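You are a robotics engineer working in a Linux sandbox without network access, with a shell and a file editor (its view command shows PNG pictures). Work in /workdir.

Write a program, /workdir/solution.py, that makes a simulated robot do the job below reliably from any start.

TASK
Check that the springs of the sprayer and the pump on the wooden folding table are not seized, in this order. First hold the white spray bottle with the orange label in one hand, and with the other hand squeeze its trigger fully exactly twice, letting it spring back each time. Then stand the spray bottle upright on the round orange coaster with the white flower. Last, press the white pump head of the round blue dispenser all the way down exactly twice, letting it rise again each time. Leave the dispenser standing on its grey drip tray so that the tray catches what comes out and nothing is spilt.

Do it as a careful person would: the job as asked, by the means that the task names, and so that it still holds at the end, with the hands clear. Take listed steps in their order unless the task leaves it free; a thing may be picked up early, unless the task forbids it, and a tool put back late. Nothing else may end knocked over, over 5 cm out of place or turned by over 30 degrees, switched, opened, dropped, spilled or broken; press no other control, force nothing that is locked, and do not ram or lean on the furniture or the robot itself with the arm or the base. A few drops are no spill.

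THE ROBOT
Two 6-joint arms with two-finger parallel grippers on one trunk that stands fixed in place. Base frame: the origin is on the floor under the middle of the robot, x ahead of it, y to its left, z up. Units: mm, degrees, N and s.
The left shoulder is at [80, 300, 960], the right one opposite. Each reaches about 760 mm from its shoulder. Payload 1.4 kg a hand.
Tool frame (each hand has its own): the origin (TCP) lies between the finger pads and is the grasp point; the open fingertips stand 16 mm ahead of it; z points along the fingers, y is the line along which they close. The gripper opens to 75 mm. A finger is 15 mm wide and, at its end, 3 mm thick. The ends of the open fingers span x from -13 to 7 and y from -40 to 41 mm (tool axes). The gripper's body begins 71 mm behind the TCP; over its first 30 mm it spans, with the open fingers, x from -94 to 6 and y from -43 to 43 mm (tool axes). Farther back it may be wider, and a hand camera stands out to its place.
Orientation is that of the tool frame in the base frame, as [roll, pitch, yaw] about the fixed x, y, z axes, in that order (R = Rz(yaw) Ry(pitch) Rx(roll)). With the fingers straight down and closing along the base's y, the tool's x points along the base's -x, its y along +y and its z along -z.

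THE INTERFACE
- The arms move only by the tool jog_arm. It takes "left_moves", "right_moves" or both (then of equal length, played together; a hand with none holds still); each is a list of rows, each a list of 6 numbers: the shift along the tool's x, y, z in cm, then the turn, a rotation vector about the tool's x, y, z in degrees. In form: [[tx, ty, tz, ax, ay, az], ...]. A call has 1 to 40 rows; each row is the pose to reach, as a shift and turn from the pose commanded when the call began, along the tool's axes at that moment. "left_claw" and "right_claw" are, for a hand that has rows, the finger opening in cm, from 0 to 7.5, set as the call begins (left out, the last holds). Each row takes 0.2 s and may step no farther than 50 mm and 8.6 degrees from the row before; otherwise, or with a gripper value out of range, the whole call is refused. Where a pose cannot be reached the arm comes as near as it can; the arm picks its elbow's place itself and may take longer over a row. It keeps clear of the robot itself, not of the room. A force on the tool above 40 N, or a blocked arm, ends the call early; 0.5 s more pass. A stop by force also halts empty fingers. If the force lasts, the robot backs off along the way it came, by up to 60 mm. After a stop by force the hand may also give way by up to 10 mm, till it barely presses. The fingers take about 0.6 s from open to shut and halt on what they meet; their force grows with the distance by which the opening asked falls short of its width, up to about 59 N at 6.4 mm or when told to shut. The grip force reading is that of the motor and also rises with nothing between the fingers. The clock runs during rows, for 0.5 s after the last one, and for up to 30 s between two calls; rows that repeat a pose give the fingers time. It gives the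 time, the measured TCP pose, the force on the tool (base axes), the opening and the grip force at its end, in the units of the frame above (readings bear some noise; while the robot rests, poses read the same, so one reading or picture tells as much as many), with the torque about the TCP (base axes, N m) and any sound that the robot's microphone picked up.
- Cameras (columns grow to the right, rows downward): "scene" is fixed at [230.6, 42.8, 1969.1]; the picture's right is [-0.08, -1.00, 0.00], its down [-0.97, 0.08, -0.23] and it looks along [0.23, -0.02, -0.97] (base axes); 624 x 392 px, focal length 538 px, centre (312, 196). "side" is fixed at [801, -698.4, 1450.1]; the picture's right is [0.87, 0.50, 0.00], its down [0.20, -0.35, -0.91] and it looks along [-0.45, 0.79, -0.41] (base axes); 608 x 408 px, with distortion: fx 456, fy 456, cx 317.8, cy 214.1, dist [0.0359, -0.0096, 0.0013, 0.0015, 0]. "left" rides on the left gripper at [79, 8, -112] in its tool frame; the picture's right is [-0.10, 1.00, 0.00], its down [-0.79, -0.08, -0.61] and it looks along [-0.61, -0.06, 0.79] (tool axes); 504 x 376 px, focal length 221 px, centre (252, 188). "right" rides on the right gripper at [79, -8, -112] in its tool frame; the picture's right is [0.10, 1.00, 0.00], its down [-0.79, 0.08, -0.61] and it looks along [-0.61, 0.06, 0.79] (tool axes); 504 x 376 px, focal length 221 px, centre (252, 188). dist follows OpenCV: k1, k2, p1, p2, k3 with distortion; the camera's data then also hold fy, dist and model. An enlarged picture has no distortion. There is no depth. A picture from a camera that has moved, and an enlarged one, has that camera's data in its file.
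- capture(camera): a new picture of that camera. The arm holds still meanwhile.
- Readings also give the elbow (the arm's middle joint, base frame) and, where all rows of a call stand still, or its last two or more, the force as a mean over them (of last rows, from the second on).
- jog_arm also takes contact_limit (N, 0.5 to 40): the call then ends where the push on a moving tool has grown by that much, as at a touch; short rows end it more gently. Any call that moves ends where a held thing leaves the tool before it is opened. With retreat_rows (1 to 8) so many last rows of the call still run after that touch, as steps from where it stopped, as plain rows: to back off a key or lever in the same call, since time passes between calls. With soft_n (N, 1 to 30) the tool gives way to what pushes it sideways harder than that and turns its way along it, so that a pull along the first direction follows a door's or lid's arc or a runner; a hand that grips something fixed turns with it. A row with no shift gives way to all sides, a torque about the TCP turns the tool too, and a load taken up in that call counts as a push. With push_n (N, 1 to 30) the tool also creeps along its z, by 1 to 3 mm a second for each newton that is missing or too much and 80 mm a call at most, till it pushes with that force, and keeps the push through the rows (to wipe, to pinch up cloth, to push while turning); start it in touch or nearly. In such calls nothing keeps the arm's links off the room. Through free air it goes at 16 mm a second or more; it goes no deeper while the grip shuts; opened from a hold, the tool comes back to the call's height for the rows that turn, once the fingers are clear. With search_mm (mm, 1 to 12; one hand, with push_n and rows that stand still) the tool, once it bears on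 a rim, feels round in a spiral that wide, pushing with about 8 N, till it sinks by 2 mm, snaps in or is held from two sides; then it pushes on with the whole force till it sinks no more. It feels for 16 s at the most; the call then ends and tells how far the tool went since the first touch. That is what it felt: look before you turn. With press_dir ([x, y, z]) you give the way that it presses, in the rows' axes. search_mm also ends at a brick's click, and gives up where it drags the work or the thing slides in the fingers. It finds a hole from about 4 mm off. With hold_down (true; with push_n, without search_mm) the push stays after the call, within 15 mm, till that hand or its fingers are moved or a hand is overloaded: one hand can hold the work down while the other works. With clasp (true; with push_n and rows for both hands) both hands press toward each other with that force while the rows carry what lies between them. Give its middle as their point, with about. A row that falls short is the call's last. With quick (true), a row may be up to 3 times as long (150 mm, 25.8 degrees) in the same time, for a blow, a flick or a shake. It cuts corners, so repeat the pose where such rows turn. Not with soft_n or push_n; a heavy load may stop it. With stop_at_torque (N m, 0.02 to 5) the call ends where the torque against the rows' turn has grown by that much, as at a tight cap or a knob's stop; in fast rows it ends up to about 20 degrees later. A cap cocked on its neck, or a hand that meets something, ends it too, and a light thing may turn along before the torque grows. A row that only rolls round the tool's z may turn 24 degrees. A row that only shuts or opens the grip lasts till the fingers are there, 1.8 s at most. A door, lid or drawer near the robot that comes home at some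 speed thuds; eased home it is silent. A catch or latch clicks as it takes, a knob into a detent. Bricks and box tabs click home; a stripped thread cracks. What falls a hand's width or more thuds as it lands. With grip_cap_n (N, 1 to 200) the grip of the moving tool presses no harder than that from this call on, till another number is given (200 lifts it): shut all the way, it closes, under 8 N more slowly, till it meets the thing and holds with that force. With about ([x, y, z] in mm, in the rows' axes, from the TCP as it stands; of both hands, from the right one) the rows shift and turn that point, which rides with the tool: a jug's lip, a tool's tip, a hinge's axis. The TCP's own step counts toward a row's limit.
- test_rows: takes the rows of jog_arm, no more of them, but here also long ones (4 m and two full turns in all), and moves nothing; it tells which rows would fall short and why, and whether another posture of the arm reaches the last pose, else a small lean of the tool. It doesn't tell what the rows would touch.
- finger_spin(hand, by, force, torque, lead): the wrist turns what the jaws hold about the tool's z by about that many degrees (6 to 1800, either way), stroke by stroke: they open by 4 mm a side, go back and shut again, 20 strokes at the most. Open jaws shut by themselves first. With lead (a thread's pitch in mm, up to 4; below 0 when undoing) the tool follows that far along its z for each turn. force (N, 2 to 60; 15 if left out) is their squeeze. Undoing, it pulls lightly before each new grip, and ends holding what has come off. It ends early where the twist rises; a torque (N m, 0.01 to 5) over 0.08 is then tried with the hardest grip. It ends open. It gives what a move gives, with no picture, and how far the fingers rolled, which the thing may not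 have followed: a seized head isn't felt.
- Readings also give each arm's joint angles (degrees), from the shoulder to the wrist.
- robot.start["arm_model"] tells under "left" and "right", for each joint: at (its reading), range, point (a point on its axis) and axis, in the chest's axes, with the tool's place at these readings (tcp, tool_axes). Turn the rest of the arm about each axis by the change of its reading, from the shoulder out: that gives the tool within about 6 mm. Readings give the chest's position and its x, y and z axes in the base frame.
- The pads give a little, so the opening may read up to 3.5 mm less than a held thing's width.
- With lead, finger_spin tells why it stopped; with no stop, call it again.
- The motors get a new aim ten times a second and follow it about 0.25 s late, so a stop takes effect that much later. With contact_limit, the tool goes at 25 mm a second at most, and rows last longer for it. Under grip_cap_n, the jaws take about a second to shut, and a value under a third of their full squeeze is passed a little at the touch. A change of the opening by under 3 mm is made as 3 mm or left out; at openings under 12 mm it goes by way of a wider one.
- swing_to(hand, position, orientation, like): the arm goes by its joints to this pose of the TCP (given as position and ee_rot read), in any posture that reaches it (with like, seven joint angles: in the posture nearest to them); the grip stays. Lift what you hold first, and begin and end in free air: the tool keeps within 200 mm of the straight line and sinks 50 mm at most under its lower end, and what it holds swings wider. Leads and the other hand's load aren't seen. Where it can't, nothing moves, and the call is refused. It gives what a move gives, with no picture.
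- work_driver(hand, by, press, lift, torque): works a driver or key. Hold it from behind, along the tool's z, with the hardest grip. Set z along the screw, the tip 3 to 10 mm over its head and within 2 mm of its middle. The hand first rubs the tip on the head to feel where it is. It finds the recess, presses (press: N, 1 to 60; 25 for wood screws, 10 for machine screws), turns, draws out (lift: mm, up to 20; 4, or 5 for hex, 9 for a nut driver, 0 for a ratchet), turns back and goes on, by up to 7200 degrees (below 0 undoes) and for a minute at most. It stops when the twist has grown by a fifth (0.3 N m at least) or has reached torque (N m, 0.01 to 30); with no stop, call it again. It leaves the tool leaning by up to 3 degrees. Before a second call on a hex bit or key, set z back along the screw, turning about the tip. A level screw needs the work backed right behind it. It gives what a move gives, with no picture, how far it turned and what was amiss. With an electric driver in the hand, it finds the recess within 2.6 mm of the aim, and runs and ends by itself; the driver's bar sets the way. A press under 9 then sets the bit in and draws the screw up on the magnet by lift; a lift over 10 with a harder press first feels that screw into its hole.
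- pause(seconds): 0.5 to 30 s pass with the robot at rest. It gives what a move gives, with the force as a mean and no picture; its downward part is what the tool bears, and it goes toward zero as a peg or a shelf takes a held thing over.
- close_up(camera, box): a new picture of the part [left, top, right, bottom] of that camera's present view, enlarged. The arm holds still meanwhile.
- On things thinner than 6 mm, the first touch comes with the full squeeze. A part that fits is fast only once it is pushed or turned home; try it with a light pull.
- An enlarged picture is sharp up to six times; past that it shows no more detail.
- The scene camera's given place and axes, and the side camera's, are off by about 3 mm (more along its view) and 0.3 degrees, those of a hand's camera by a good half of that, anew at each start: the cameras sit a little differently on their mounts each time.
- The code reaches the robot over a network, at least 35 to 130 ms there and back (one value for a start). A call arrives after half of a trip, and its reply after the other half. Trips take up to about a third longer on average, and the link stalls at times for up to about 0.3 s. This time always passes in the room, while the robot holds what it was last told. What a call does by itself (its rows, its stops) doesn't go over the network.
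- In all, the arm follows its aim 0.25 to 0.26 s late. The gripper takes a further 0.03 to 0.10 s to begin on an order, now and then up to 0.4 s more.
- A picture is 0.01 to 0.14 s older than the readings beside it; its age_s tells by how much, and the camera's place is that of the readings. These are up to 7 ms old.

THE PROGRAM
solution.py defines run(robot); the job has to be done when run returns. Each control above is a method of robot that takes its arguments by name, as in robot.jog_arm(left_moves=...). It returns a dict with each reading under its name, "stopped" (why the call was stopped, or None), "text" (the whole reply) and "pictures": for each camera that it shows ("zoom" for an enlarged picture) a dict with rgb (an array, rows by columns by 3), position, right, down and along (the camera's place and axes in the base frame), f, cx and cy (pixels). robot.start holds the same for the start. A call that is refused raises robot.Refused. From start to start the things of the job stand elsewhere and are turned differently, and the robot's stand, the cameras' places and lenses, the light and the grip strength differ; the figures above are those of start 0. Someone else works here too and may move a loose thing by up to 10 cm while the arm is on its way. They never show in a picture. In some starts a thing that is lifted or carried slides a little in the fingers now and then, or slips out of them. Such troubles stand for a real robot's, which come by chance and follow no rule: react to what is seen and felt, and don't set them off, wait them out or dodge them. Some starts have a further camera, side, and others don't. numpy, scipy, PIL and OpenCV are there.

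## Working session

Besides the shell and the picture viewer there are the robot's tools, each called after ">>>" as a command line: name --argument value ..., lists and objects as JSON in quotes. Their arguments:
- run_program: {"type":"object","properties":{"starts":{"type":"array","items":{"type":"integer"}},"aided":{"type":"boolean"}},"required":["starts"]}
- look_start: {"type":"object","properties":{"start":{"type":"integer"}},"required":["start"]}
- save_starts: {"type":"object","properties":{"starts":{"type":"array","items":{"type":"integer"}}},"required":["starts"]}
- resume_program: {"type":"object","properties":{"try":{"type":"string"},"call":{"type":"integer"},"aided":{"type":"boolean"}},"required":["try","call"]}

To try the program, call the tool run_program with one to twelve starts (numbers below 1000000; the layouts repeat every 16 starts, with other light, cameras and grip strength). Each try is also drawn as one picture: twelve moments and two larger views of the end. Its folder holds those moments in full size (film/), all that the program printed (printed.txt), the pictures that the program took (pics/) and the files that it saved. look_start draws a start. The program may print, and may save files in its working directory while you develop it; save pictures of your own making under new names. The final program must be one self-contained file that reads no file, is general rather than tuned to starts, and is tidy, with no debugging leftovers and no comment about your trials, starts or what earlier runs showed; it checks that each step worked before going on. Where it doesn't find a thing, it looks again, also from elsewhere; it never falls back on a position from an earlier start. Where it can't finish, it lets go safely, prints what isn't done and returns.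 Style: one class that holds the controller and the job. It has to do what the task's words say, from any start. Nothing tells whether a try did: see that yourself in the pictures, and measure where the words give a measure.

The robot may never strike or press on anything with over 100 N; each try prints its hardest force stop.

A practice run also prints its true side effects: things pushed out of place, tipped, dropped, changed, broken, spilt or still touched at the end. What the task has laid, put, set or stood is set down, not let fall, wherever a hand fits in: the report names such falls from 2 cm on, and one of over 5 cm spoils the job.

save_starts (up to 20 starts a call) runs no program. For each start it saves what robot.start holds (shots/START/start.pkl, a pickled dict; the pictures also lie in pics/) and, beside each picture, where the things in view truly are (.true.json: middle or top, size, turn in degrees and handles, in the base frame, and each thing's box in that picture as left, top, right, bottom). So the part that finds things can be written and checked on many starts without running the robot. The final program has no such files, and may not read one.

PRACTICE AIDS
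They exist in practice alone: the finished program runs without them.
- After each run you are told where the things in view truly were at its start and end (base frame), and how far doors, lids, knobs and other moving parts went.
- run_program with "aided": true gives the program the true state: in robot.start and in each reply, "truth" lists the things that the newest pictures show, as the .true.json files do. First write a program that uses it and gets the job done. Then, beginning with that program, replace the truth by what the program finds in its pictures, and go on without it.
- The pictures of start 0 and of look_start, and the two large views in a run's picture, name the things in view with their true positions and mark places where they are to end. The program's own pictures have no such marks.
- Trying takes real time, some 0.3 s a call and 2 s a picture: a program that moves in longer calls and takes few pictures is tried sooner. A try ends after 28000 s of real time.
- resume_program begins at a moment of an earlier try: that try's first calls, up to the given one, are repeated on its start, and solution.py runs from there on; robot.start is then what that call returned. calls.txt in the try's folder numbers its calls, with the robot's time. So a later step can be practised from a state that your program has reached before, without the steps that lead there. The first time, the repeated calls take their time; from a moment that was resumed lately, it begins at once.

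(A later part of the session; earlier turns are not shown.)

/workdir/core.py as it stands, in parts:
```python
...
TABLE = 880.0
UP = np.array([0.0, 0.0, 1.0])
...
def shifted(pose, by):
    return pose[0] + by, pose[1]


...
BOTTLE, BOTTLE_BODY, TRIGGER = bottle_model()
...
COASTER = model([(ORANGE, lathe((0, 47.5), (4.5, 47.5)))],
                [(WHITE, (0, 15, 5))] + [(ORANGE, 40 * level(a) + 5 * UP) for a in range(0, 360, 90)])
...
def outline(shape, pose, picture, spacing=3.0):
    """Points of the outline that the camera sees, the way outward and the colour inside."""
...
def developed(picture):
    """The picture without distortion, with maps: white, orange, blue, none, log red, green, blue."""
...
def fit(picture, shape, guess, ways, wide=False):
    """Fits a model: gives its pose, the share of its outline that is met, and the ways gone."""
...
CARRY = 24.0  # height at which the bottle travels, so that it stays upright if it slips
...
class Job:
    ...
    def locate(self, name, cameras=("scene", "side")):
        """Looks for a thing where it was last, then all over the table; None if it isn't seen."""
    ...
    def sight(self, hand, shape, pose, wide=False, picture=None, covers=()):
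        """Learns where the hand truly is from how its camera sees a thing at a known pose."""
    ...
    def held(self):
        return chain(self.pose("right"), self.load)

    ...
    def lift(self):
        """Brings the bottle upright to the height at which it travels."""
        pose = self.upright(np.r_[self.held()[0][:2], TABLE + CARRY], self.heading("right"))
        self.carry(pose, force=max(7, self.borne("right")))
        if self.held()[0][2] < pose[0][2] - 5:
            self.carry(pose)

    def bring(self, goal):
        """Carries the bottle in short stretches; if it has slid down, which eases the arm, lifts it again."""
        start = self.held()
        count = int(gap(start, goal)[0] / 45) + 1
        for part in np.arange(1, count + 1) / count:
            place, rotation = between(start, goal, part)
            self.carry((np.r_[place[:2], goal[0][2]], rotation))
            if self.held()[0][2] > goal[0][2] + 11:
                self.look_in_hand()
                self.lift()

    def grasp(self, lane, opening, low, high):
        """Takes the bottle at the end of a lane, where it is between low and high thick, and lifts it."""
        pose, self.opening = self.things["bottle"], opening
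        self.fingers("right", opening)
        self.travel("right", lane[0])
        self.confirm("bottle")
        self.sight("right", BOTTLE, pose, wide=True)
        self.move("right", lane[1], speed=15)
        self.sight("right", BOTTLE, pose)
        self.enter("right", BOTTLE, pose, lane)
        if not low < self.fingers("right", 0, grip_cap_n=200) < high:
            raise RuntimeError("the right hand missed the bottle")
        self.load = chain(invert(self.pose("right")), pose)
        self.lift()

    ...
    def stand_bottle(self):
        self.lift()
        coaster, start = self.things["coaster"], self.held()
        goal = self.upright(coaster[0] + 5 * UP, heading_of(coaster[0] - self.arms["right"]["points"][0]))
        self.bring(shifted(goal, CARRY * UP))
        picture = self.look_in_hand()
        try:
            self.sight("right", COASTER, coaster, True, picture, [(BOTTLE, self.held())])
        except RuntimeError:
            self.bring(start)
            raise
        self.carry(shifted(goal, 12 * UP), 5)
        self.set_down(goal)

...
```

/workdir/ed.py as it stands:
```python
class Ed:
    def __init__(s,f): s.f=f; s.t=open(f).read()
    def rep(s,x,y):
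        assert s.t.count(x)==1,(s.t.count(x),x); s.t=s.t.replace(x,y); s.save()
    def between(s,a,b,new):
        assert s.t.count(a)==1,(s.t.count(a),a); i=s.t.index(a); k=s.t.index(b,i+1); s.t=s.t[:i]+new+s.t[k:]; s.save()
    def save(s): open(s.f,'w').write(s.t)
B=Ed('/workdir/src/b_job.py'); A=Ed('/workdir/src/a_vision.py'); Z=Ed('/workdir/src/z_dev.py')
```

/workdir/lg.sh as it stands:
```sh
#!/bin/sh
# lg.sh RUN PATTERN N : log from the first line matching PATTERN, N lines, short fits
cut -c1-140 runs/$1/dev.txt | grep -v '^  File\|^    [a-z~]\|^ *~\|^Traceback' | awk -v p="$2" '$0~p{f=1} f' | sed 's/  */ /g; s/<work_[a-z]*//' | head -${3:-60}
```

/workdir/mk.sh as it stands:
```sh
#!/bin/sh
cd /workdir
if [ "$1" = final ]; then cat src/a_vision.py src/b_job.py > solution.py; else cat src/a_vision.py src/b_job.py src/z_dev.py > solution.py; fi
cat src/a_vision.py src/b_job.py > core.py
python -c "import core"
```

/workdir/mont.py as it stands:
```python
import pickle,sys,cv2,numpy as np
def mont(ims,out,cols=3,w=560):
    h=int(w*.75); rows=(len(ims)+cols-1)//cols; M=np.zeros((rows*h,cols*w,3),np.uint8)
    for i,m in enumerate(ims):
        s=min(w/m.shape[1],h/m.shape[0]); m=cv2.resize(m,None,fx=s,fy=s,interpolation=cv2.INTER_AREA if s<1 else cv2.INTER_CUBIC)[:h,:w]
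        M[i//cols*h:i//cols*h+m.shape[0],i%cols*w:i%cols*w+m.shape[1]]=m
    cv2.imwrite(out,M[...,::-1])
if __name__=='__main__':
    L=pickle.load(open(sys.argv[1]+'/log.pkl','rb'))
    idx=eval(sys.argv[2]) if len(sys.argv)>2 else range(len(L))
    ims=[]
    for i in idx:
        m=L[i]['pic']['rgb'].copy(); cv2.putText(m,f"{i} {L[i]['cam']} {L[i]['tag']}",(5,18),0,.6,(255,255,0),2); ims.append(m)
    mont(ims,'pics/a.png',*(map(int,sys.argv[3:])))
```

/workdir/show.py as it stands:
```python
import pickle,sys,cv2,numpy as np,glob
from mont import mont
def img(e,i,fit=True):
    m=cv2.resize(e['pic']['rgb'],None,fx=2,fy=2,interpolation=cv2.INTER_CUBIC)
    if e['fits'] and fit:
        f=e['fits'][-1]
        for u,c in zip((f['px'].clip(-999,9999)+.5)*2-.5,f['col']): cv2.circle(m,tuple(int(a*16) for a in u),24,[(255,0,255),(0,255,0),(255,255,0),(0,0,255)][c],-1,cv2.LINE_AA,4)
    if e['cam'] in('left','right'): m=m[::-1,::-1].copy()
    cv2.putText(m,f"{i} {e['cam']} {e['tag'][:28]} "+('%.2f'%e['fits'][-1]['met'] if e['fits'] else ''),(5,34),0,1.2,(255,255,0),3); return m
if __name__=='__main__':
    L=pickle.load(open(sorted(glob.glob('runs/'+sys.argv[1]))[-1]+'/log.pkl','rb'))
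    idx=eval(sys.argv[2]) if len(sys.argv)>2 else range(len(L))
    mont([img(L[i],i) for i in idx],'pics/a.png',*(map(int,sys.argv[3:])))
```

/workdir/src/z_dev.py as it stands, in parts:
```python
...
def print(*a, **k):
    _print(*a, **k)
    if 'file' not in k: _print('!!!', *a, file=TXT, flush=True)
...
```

>>> run_program --starts '[23,24,18]' --aided true

```text
start 23: the program ran to its end; ended at 276 s after 256 calls; force stops 0; side effects: none; picture: runs/029_start23/film.png
truly, at the start (base frame, mm): stain spray middle [508.0, -79.0, 1015.0], turned 3.0 degrees; stain spray trigger middle [471.0, -81.0, 1105.0], turned to -0.0 degrees (shut 0.0, open 20.0); orange felt coaster with transfer middle [444.0, -324.0, 882.0], turned -112.0 degrees; detergent pump middle [537.0, 177.0, 1076.0], slid to -0.0 (shut 0.0, open 18.0); odds and ends tray middle [537.0, 175.0, 895.0], turned 90.0 degrees; detergent dispenser middle [537.0, 200.0, 980.0], turned 0.0 degrees; kitchen scale tare button middle [631.0, -285.0, 899.0], slid to -0.0 (shut 0.0, open 2.0); stain kit drawer middle [597.0, 360.0, 750.0], slid to 0.0 (shut 0.0, open 336.0); stain brush middle [637.0, 340.0, 897.0], turned -80.0 degrees; blue washcloth middle [493.0, -602.0, 883.0], its own corners [[386.0, -505.0, 883.0], [394.0, -703.0, 883.0], [593.0, -695.0, 884.0], [585.0, -498.0, 884.0]], 100% lying open; sponge middle [637.0, 470.0, 896.0]; spare pacs drawer middle [597.0, -520.0, 750.0], slid to 0.0 (shut 0.0, open 336.0); sock drawer middle [597.0, -80.0, 750.0], slid to -0.0 (shut 0.0, open 336.0); kitchen scale middle [717.0, -230.0, 889.0], turned -90.0 degrees
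truly, at the end (base frame, mm): stain spray middle [447.0, -323.0, 1020.0], turned -2.0 degrees; stain spray trigger middle [410.0, -322.0, 1110.0], turned to -0.0 degrees (shut 0.0, open 20.0); orange felt coaster with transfer middle [444.0, -324.0, 882.0], turned -112.0 degrees; detergent pump middle [537.0, 186.0, 1076.0], slid to -0.0 (shut 0.0, open 18.0); detergent dispenser middle [537.0, 209.0, 980.0], turned 0.0 degrees; odds and ends tray middle [537.0, 176.0, 895.0], turned 90.0 degrees; kitchen scale tare button middle [631.0, -285.0, 899.0], slid to -0.0 (shut 0.0, open 2.0); stain brush middle [637.0, 340.0, 897.0], turned -80.0 degrees; blue washcloth middle [493.0, -602.0, 883.0], its own corners [[386.0, -505.0, 883.0], [394.0, -703.0, 883.0], [593.0, -695.0, 884.0], [585.0, -498.0, 884.0]], 100% lying open; sponge middle [637.0, 470.0, 896.0]
truly, parts that move: stain spray trigger turns from 0 (shut) to 20 (open) degrees: -0 at the start, -0 to 20 on the way, -0 at the end; detergent pump slides from 0 (shut) to 18 (open) mm: -0 at the start, -0 to 18 on the way, -0 at the end; kitchen scale tare button slides from 0 (shut) to 2 (open) mm: -0 at the start, -0 to -0 on the way, -0 at the end; stain kit drawer slides from 0 (shut) to 336 (open) mm: 0 at the start, 0 to 0 on the way, 0 at the end; spare pacs drawer slides from 0 (shut) to 336 (open) mm: 0 at the start, 0 to 0 on the way, 0 at the end; sock drawer slides from 0 (shut) to 336 (open) mm: -0 at the start, -0 to -0 on the way, -0 at the end; clothes peg leg turns from 0 (shut) to 22 (open) degrees: -0 at the start, -0 to -0 on the way, -0 at the end; clothes peg leg turns from 0 (shut) to 22 (open) degrees: -0 at the start, -0 to -0 on the way, -0 at the end
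Trying again: the bottle has slid far down in the fingers.
Trying again: the right hand does not see what it is going to.
The job is done.

start 24: the program ran to its end; ended at 230 s after 211 calls; force stops 0; side effects: none; picture: runs/029_start24/film.png
truly, at the start (base frame, mm): stain spray middle [638.0, 5.0, 1015.0], turned 135.0 degrees; stain spray trigger middle [663.0, -21.0, 1105.0], turned to -0.0 degrees (shut 0.0, open 20.0); orange felt coaster with transfer middle [585.0, -251.0, 882.0], turned -31.0 degrees; detergent pump middle [720.0, 217.0, 1076.0], slid to -0.0 (shut 0.0, open 18.0); blue washcloth middle [643.0, -502.0, 883.0], its own corners [[536.0, -405.0, 883.0], [544.0, -603.0, 883.0], [743.0, -595.0, 884.0], [735.0, -398.0, 884.0]], 100% lying open; odds and ends tray middle [720.0, 215.0, 895.0], turned 90.0 degrees; detergent dispenser middle [720.0, 240.0, 980.0], turned 0.0 degrees; spare pacs drawer middle [747.0, -420.0, 750.0], slid to 0.0 (shut 0.0, open 336.0); stain kit drawer middle [747.0, 460.0, 750.0], slid to 0.0 (shut 0.0, open 336.0); kitchen scale tare button middle [814.0, -245.0, 899.0], slid to -0.0 (shut 0.0, open 2.0); stain brush middle [820.0, 380.0, 897.0], turned -80.0 degrees
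truly, at the end (base frame, mm): stain spray middle [585.0, -250.0, 1020.0], turned 6.0 degrees; stain spray trigger middle [549.0, -254.0, 1110.0], turned to -0.0 degrees (shut 0.0, open 20.0); orange felt coaster with transfer middle [585.0, -251.0, 882.0], turned -31.0 degrees; detergent pump middle [719.0, 225.0, 1076.0], slid to -0.0 (shut 0.0, open 18.0); blue washcloth middle [643.0, -502.0, 883.0], its own corners [[536.0, -405.0, 883.0], [544.0, -603.0, 883.0], [743.0, -595.0, 884.0], [735.0, -398.0, 884.0]], 100% lying open; detergent dispenser middle [720.0, 248.0, 980.0], turned -2.0 degrees
truly, parts that move: stain spray trigger turns from 0 (shut) to 20 (open) degrees: -0 at the start, -0 to 20 on the way, -0 at the end; detergent pump slides from 0 (shut) to 18 (open) mm: -0 at the start, -0 to 18 on the way, -0 at the end; spare pacs drawer slides from 0 (shut) to 336 (open) mm: 0 at the start, 0 to 0 on the way, 0 at the end; stain kit drawer slides from 0 (shut) to 336 (open) mm: 0 at the start, 0 to 0 on the way, 0 at the end; kitchen scale tare button slides from 0 (shut) to 2 (open) mm: -0 at the start, -0 to -0 on the way, -0 at the end; sock drawer slides from 0 (shut) to 336 (open) mm: -0 at the start, -0 to -0 on the way, -0 at the end
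The job is done.

start 18: the program ran to its end; ended at 286 s after 257 calls; force stops 0; side effects: none; picture: runs/029_start18/film.png
truly, at the start (base frame, mm): stain spray middle [637.0, -140.0, 1015.0], turned 51.0 degrees; stain spray trigger middle [614.0, -168.0, 1105.0], turned to -0.0 degrees (shut 0.0, open 20.0); orange felt coaster with transfer middle [627.0, -390.0, 882.0], turned 11.0 degrees; detergent pump middle [670.0, 101.0, 1076.0], slid to -0.0 (shut 0.0, open 18.0); stain kit drawer middle [697.0, 360.0, 750.0], slid to 0.0 (shut 0.0, open 336.0); detergent dispenser middle [670.0, 124.0, 980.0], turned 0.0 degrees; odds and ends tray middle [670.0, 99.0, 895.0], turned 90.0 degrees; blue washcloth middle [593.0, -602.0, 883.0], its own corners [[486.0, -505.0, 883.0], [494.0, -703.0, 883.0], [693.0, -695.0, 884.0], [685.0, -498.0, 884.0]], 100% lying open; kitchen scale tare button middle [764.0, -361.0, 899.0], slid to -0.0 (shut 0.0, open 2.0); stain brush middle [770.0, 264.0, 897.0], turned -80.0 degrees; sponge middle [770.0, 394.0, 896.0]; spare pacs drawer middle [697.0, -520.0, 750.0], slid to 0.0 (shut 0.0, open 336.0); sock drawer middle [697.0, -80.0, 750.0], slid to -0.0 (shut 0.0, open 336.0)
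truly, at the end (base frame, mm): stain spray middle [628.0, -390.0, 1020.0], turned -8.0 degrees; stain spray trigger middle [592.0, -385.0, 1110.0], turned to -0.0 degrees (shut 0.0, open 20.0); orange felt coaster with transfer middle [627.0, -390.0, 882.0], turned 11.0 degrees; detergent pump middle [669.0, 109.0, 1076.0], slid to -0.0 (shut 0.0, open 18.0); detergent dispenser middle [670.0, 132.0, 980.0], turned -1.0 degrees; blue washcloth middle [593.0, -602.0, 883.0], its own corners [[486.0, -505.0, 883.0], [494.0, -703.0, 883.0], [693.0, -695.0, 884.0], [685.0, -498.0, 884.0]], 100% lying open
truly, parts that move: stain spray trigger turns from 0 (shut) to 20 (open) degrees: -0 at the start, -0 to 20 on the way, -0 at the end; detergent pump slides from 0 (shut) to 18 (open) mm: -0 at the start, -0 to 18 on the way, -0 at the end; stain kit drawer slides from 0 (shut) to 336 (open) mm: 0 at the start, 0 to 0 on the way, 0 at the end; kitchen scale tare button slides from 0 (shut) to 2 (open) mm: -0 at the start, -0 to -0 on the way, -0 at the end; spare pacs drawer slides from 0 (shut) to 336 (open) mm: 0 at the start, 0 to 0 on the way, 0 at the end; sock drawer slides from 0 (shut) to 336 (open) mm: -0 at the start, -0 to -0 on the way, -0 at the end; clothes peg leg turns from 0 (shut) to 22 (open) degrees: -0 at the start, -0 to -0 on the way, -0 at the end; clothes peg leg turns from 0 (shut) to 22 (open) degrees: -0 at the start, -0 to -0 on the way, -0 at the end
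Trying again: the bottle has slid far down in the fingers.
Trying again: the bottle has slid far down in the fingers.
The job is done.
```

```bash
cd /workdir && python sm.py 029 | cut -c1-260; for s in 18 23 24; do grep PUSH runs/029_start$s/dev.txt | grep -v 'PUSH 0 ' | tr '\n' ' ' | sed 's/ *PUSH//g; s/, 0.0\]//g'; echo; done; ./lg.sh 029_start23 'fingers<grasp.*w 5[0-9]' 400 | grep ' R \|!!!\|spray \[\|look_in\|===\|coaster\|felt' | grep -v 'creep' | head -90 | cut -c1-120
```

```text
029_start18 t 284.9 trig 20.0 -0.0 20.0 -0.0 w 52.5 52.8 | pull -0.3 -0.1 -0.1 | pump 18.0 -0.0 18.0 -0.0 dep 18.7 19.0 | off 1 0 tilt 0
      !!! Trying again: the bottle has slid far down in the fingers.
      !!! Trying again: the bottle has slid far down in the fingers.
      low: 
      in: [[2, 1, -1], [2, -1, -2]] nudge [(6.5, [-8.93, -0.41])] maxdrift 0.41 disp 670.0, 133.0, 980.0, -1.0, 1 tray 670.0, 103.0
029_start23 t 275.1 trig 20.0 -0.0 20.0 -0.0 w 52.8 52.8 | pull 0.2 0.0 -0.9 | pump 18.0 -0.0 18.0 -0.0 dep 21.2 21.4 | off 5 2 tilt 1
      !!! Trying again: the bottle has slid far down in the fingers.
      !!! Trying again: the right hand does not see what it is going to.
      low: 
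      in: [[2, 0, 1], [4, -1, -1]] nudge [(6.25, [-8.56, 0.24])] maxdrift 0.24 disp 537.0, 209.0, 980.0, 0.0, 0 tray 537.0, 175.0
029_start24 t 229.5 trig 20.0 -0.0 20.0 -0.0 w 52.9 53.4 | pull 0.4 1.0 -0.5 | pump 18.0 -0.0 18.0 -0.0 dep 21.6 21.9 | off 2 1 tilt 1
      low: 
      in: [[-1, 0, -3], [-2, -2, -4]] nudge [(6.75, [-7.81, -0.18])] maxdrift 0.22 disp 720.0, 248.0, 980.0, -2.0, 0 tray 720.0, 215.0
 4.0 [-0.15, -0.01 4.25 [-0.24, -0.02 4.5 [-0.32, -0.01 4.75 [-1.93, -0.16 5.0 [-2.23, -0.11 5.25 [-7.35, -0.01 5.5 [-7.17, -0.03 5.75 [-7.1, -0.02 6.0 [-7.46, -0.02 6.25 [-6.89, 0.0 6.5 [-8.93, -0.41 
 4.0 [-0.23, -0.01 4.25 [-0.3, 0.03 4.5 [-0.38, 0.01 4.75 [-0.8, 0.02 5.0 [-2.37, -0.03 5.25 [-2.73, -0.04 5.5 [-3.04, 0.0 5.75 [-6.39, 0.18 6.0 [-7.11, 0.19 6.25 [-8.56, 0.24 
 4.0 [-0.19, 0.02 4.25 [-0.23, 0.04 4.5 [-0.35, 0.03 4.75 [-0.71, 0.01 5.0 [-0.81, -0.0 5.25 [-0.93, -0.04 5.5 [-1.06, -0.02 5.75 [-5.5, 0.0 6.0 [-5.43, -0.14 6.25 [-4.55, -0.11 6.5 [-5.7, -0.22 6.75 [-7.81, -0.18 
 26 28.6 R fingers<grasp [508.6, -77.2, 939.3] h2 t22.8 b0.1 F [-5, -3, 0] w 56.3 54.0 
 27 30.2 R lift<grasp [511.9, -77.2, 973.6] h3 t21.2 b5.9 F [7, 0, -15] w 57.0 0.7 
 TRUE stain spray [503.0, -79.0, 1018.0, 2.0, 4]
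 fit#9 look_in_hand met 0.58 d [-15.2, -1.7, 2.0] [-0.5, 5.4, -0.4] |x| 2.6
 fit#9 look_in_hand met 0.70 d [-17.4, -1.1, -6.9] [-0.4, 4.7, -0.3] |x| 2.8
 fit#9 look_in_hand met 0.72 d [-18.9, -0.7, -3.5] [-0.2, 5.9, -0.3] |x| 2.4
!!! Trying again: the bottle has slid far down in the fingers.
=== CLEAR
 29 32.3 R set_down<park [503.9, -74.0, 971.7] h2 t17.2 b6.0 F [4, 2, -6] w 54.9 53.8 
 TRUE stain spray [492.0, -76.0, 1015.0, 2.0, 1]
 30 33.2 R set_down<park [504.3, -77.2, 970.6] h2 t17.0 b3.9 F [4, 4, -4] w 54.9 54.0 
 31 34.2 R set_down<park [503.6, -75.2, 969.1] h3 t17.2 b2.0 F [-2, -2, 0] w 54.9 53.5 
 32 35.2 R set_down<park [503.9, -76.4, 968.7] h2 t17.3 b0.4 F [-3, -2, 3] w 54.9 54.0 
 33 37.4 R fingers<set_down [503.3, -75.7, 968.6] h2 t17.4 b0.6 F [1, -1, 0] w 74.9 0.0 
 34 39.3 R withdraw<clear_hands [409.1, -80.7, 976.3] h2 t16.5 b-1.0 F [3, 2, 0] w 74.9 0.0 
 35 41.6 R travel<withdraw [337.0, -339.7, 1123.8] h1 t19.1 b-0.1 F [1, -1, 0] w 74.9 0.1 
 39 44.0 R fingers<grasp [337.0, -340.1, 1123.8] h0 t19.1 b-0.1 F [-1, 1, -2] w 74.9 0.1 
 40 46.3 R travel<grasp [326.9, -84.8, 996.7] h2 t23.8 b1.0 F [-2, -4, -2] w 74.9 0.0 
 43 49.5 R grasp [401.7, -78.7, 944.5] h2 t23.1 b0.7 F [-3, -4, -1] w 74.9 0.0 
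 54 61.1 R fingers<grasp [492.3, -76.3, 937.2] h2 t22.8 b-0.0 F [-4, -2, 0] w 56.3 54.0 
 55 62.7 R lift<grasp [493.6, -75.1, 951.6] h2 t23.6 b7.0 F [2, 2, -10] w 56.3 54.1 
 TRUE stain spray [495.0, -74.0, 1026.0, 2.0, 1]
 56 63.5 R lift<grasp [491.2, -74.6, 960.8] h2 t23.1 b7.5 F [-2, -3, -12] w 56.3 54.3 
 TRUE stain spray [493.0, -76.0, 1035.0, 2.0, 1]
 fit#16 look_in_hand met 0.75 d [0.6, -0.4, 3.5] [-0.2, 0.1, -0.5] |x| 0.9
 58 67.6 R bring<present_bottle [492.6, -77.0, 949.2] h55 t23.3 b7.4 F [-1, 0, -9] w 56.3 53.5 
 TRUE stain spray [496.0, -76.0, 1023.0, 54.0, 2]
 fit#17 look_in_hand met 0.76 d [-0.0, 0.0, -1.2] [1.7, -0.9, -0.3] |x| 0.8
 60 68.6 R present_bottle [496.0, -76.3, 956.4] h55 t24.7 b7.3 F [-3, -2, -11] w 56.3 54.3 
 TRUE stain spray [500.0, -75.0, 1030.0, 55.0, 3]
 fit#18 look_in_hand met 0.77 d [0.3, 0.9, 0.3] [0.7, -0.4, -0.1] |x| 0.3
 fit#21 look_in_hand met 0.75 d [-0.1, -0.1, -0.1] [-0.1, 0.0, -0.1] |x| 0.1
 fit#24 look_in_hand met 0.77 d [-0.7, -1.1, 0.0] [-0.9, 0.6, 0.1] |x| 0.3
 TRUE stain spray [501.0, -72.0, 1029.0, 54.0, 5]
 fit#27 look_in_hand met 0.80 d [-0.2, -0.5, -0.2] [-0.8, 0.5, -0.0] |x| 0.3
105 115.4 R lift<stand_bottle [495.9, -78.4, 955.7] h55 t23.5 b7.3 F [6, 2, -8] w 56.3 54.6 
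106 116.6 R bring<stand_bottle [486.9, -122.6, 962.9] h44 t23.9 b7.7 F [7, 1, -7] w 56.3 53.9 
 TRUE stain spray [491.0, -118.0, 1036.0, 44.0, 4]
107 117.7 R bring<stand_bottle [478.5, -161.1, 966.2] h35 t23.2 b7.6 F [6, 1, -7] w 56.3 53.8 
 TRUE stain spray [483.0, -158.0, 1039.0, 35.0, 3]
108 118.9 R bring<stand_bottle [468.6, -201.5, 966.0] h26 t23.5 b8.0 F [5, 1, -6] w 56.3 53.9 
 TRUE stain spray [474.0, -199.0, 1039.0, 25.0, 3]
109 120.1 R bring<stand_bottle [460.9, -241.1, 963.2] h16 t23.3 b7.7 F [3, 2, -6] w 56.3 53.9 
 TRUE stain spray [467.0, -240.0, 1036.0, 15.0, 3]
110 121.2 R bring<stand_bottle [450.9, -283.1, 961.3] h7 t23.9 b7.9 F [6, 1, -8] w 56.3 54.2 
 TRUE stain spray [458.0, -282.0, 1034.0, 6.0, 4]
111 122.4 R bring<stand_bottle [442.0, -323.8, 964.9] h-3 t23.3 b8.1 F [8, 0, -9] w 56.3 54.2 
 TRUE stain spray [449.0, -323.0, 1038.0, -4.0, 3]
 fit#29 look_in_hand met 0.78 d [-0.1, -0.2, 2.6] [-0.1, 1.7, -0.2] |x| 0.8
113 124.2 R bring<stand_bottle [449.0, -282.9, 954.5] h7 t22.9 b8.1 F [-3, 0, -4] w 56.3 54.3 
 TRUE stain spray [455.0, -284.0, 1028.0, 6.0, 3]
114 125.3 R bring<stand_bottle [463.3, -242.7, 955.3] h17 t22.1 b7.4 F [-5, -1, -8] w 56.3 53.8 
 TRUE stain spray [468.0, -243.0, 1029.0, 16.0, 2]
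115 126.5 R bring<stand_bottle [463.7, -199.6, 946.6] h26 t23.7 b8.0 F [-6, -1, -7] w 56.3 54.6 
 TRUE stain spray [470.0, -200.0, 1020.0, 25.0, 4]
116 127.7 R bring<stand_bottle [474.8, -159.6, 954.0] h36 t22.3 b8.0 F [-5, -2, -8] w 56.3 53.8 
 TRUE stain spray [479.0, -160.0, 1028.0, 35.0, 2]
117 128.8 R bring<stand_bottle [485.6, -120.9, 951.5] h45 t22.0 b7.7 F [-6, -2, -8] w 56.3 52.9 
 TRUE stain spray [489.0, -120.0, 1026.0, 44.0, 2]
118 130.0 R bring<stand_bottle [495.4, -78.5, 953.2] h55 t21.9 b7.8 F [-7, -1, -8] w 56.3 53.8 
 TRUE stain spray [498.0, -77.0, 1027.0, 54.0, 2]
!!! Trying again: the right hand does not see what it is going to.
=== CLEAR
119 131.2 R set_down<park [497.9, -78.3, 940.7] h55 t20.4 b6.8 F [0, 0, -3] w 56.3 54.1 
 TRUE stain spray [498.0, -76.0, 1015.0, 54.0, 1]
120 132.1 R set_down<park [496.1, -79.0, 941.9] h55 t21.5 b4.2 F [6, 2, -8] w 56.3 54.3 
121 133.1 R set_down<park [496.1, -79.1, 940.8] h55 t21.8 b2.1 F [1, 1, -6] w 56.3 53.7 
122 134.1 R set_down<park [495.1, -78.9, 939.8] h55 t21.6 b-0.3 F [8, 2, -2] w 56.3 54.0 
123 135.8 R fingers<set_down [494.9, -79.2, 939.8] h55 t21.5 b-0.3 F [4, 1, -1] w 74.5 0.0 
 TRUE stain spray [496.0, -79.0, 1015.0, 54.0, 0]
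124 137.8 R withdraw<clear_hands [440.5, -155.9, 943.5] h55 t21.8 b0.4 F [4, 0, -1] w 74.5 0.1 
125 140.2 R travel<withdraw [337.6, -340.0, 1123.1] h-0 t19.7 b0.3 F [-2, 0, -5] w 74.5 0.1 
129 142.6 R fingers<grasp [337.6, -340.4, 1124.3] h-1 t19.4 b0.2 F [-1, 1, -3] w 74.5 0.1 
130 145.1 R travel<grasp [400.9, -206.1, 995.5] h55 t23.2 b-0.5 F [-6, 1, -2] w 74.5 0.1 
133 148.0 R grasp [440.9, -152.3, 938.6] h55 t24.1 b0.2 F [-4, -2, 0] w 74.5 0.1 
144 159.6 R fingers<grasp [498.5, -79.0, 937.6] h54 t23.1 b-0.3 F [-5, -4, 0] w 56.3 54.1 
145 161.2 R lift<grasp [495.7, -78.0, 954.0] h54 t23.8 b7.2 F [-2, -1, -12] w 56.3 54.0 
 TRUE stain spray [494.0, -77.0, 1028.0, 54.0, 1]
146 162.0 R lift<grasp [496.2, -79.6, 956.4] h54 t23.8 b7.7 F [0, 0, -11] w 56.3 54.3 
 fit#36 look_in_hand met 0.74 d [-0.4, -1.0, -2.3] [1.5, -1.0, -0.4] |x| 1.0
148 163.0 R lift<stand_bottle [496.2, -76.9, 964.9] h54 t24.5 b7.2 F [-5, -1, -12] w 56.3 54.1 
 TRUE stain spray [494.0, -74.0, 1039.0, 54.0, 2]
149 164.2 R bring<stand_bottle [485.1, -119.1, 961.8] h45 t25.5 b7.8 F [6, 2, -8] w 56.3 54.5 
 TRUE stain spray [485.0, -115.0, 1035.0, 45.0, 3]
150 165.4 R bring<stand_bottle [477.1, -160.0, 971.0] h35 t24.3 b7.7 F [9, 1, -7] w 56.3 54.2 
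 TRUE stain spray [476.0, -157.0, 1044.0, 35.0, 2]
151 166.6 R bring<stand_bottle [472.1, -200.3, 969.7] h25 t24.4 b7.5 F [6, 1, -7] w 56.3 53.9 
 TRUE stain spray [472.0, -197.0, 1043.0, 26.0, 2]
152 167.8 R bring<stand_bottle [460.5, -241.4, 964.1] h16 t25.4 b7.6 F [5, 1, -7] w 56.3 53.3 
 TRUE stain spray [462.0, -238.0, 1037.0, 16.0, 3]
```

```bash
cd /workdir && grep 'fit#29' runs/029_start23/dev.txt; python - <<'EOF'
import pickle,glob
from show import img
from mont import mont
o=[]
for s in (23,24,18):
    L=pickle.load(open(f'runs/029_start{s}/log.pkl','rb'))
    o+=[img(e,i) for i,e in enumerate(L) if 'stand_b' in e['tag']]+[img(L[-1],0)]
mont(o,'pics/a.png',4,500)
EOF
```

```text
      fit#29 look_in_hand met 0.78 d [-0.1, -0.2, 2.6] [-0.1, 1.7, -0.2] |x| 0.8
      fit#29 sight met 0.63 d [0.3, -3.7, 4.0] [-0.1, -0.5, -0.4] |x| 0.3
      fit#29 sight met 0.11 d [-7.1, -6.6, -13.4] [0.8, 1.9, -1.5] |x| 0.9
      fit#29 sight met 0.41 d [0.5, 0.1, -0.1] [0.0, -0.0, 0.0] |x| 0.2
      fit#29 sight met 0.43 d [0.3, 0.2, -0.1] [0.0, -0.0, 0.0] |x| 0.1
```

View /workdir/pics/a.png

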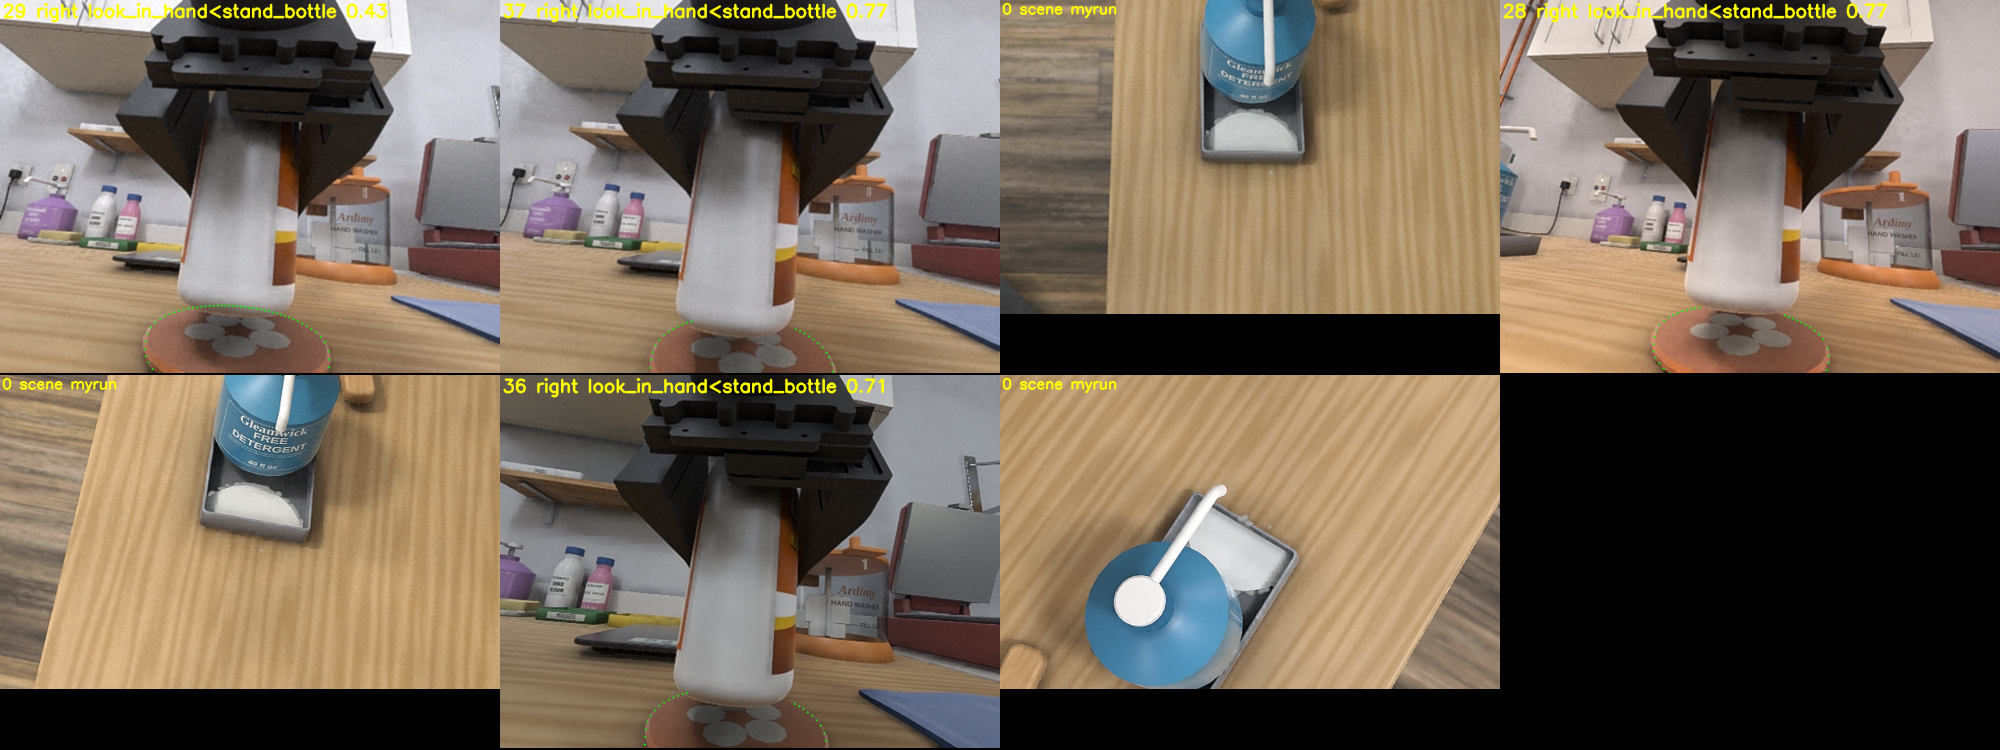

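```bash
cd /workdir && grep -l 'has been moved' runs/*/printed.txt; cat > e4.py <<'EOF'
from ed import *
B.rep('''            self.sight("right", COASTER, coaster, True, picture, [(BOTTLE, self.held())])
''','''            self.sight("right", COASTER, coaster, True, picture, [(BOTTLE, self.held()), (BOTTLE, goal)])
''')
B.rep('''        self.lift()
        coaster, start = self.things["coaster"], self.held()
''','''        self.lift()
        coaster = self.things["coaster"] = self.locate("coaster") or self.things["coaster"]
        start = np.r_[self.held()[0][:2], TABLE + CARRY], self.held()[1]
''')
B.rep('grip_cap_n=200','grip_cap_n=50')
EOF
python e4.py && ./mk.sh && python - <<'EOF'
import pickle,numpy as np
from core import *
for s,i in ((23,29),(23,37),(24,28),(18,36)):
    L=pickle.load(open(f'runs/029_start{s}/log.pkl','rb')); e=L[i]; f=e['fits'][-1]; held=e['fits'][0]['pose']
    for name,cov in (('none',[]),('goal',[(BOTTLE,(f['guess'][0]+5*UP,held[1]))]),('half',[(BOTTLE,shifted(held,-12*UP))])):
        pic=dict(developed(dict(e['pic'])),**f['cam']); pic['covers']=pic['covers']+cov
        p,m,x=fit(pic,COASTER,f['guess'],f['ways']); print(s,name,round(m,2),len(outline(COASTER,p,pic)[0]),end=' | ')
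    print()
EOF
```

```text
23 none 0.41 74 | 23 goal 0.68 45 | 23 half 0.61 46 | 
23 none 0.82 52 | 23 goal 0.83 48 | 23 half 0.83 48 | 
24 none 0.77 53 | 24 goal 0.82 45 | 24 half 0.82 45 | 
18 none 0.77 50 | 18 goal 0.74 47 | 18 half 0.75 48 | 
```

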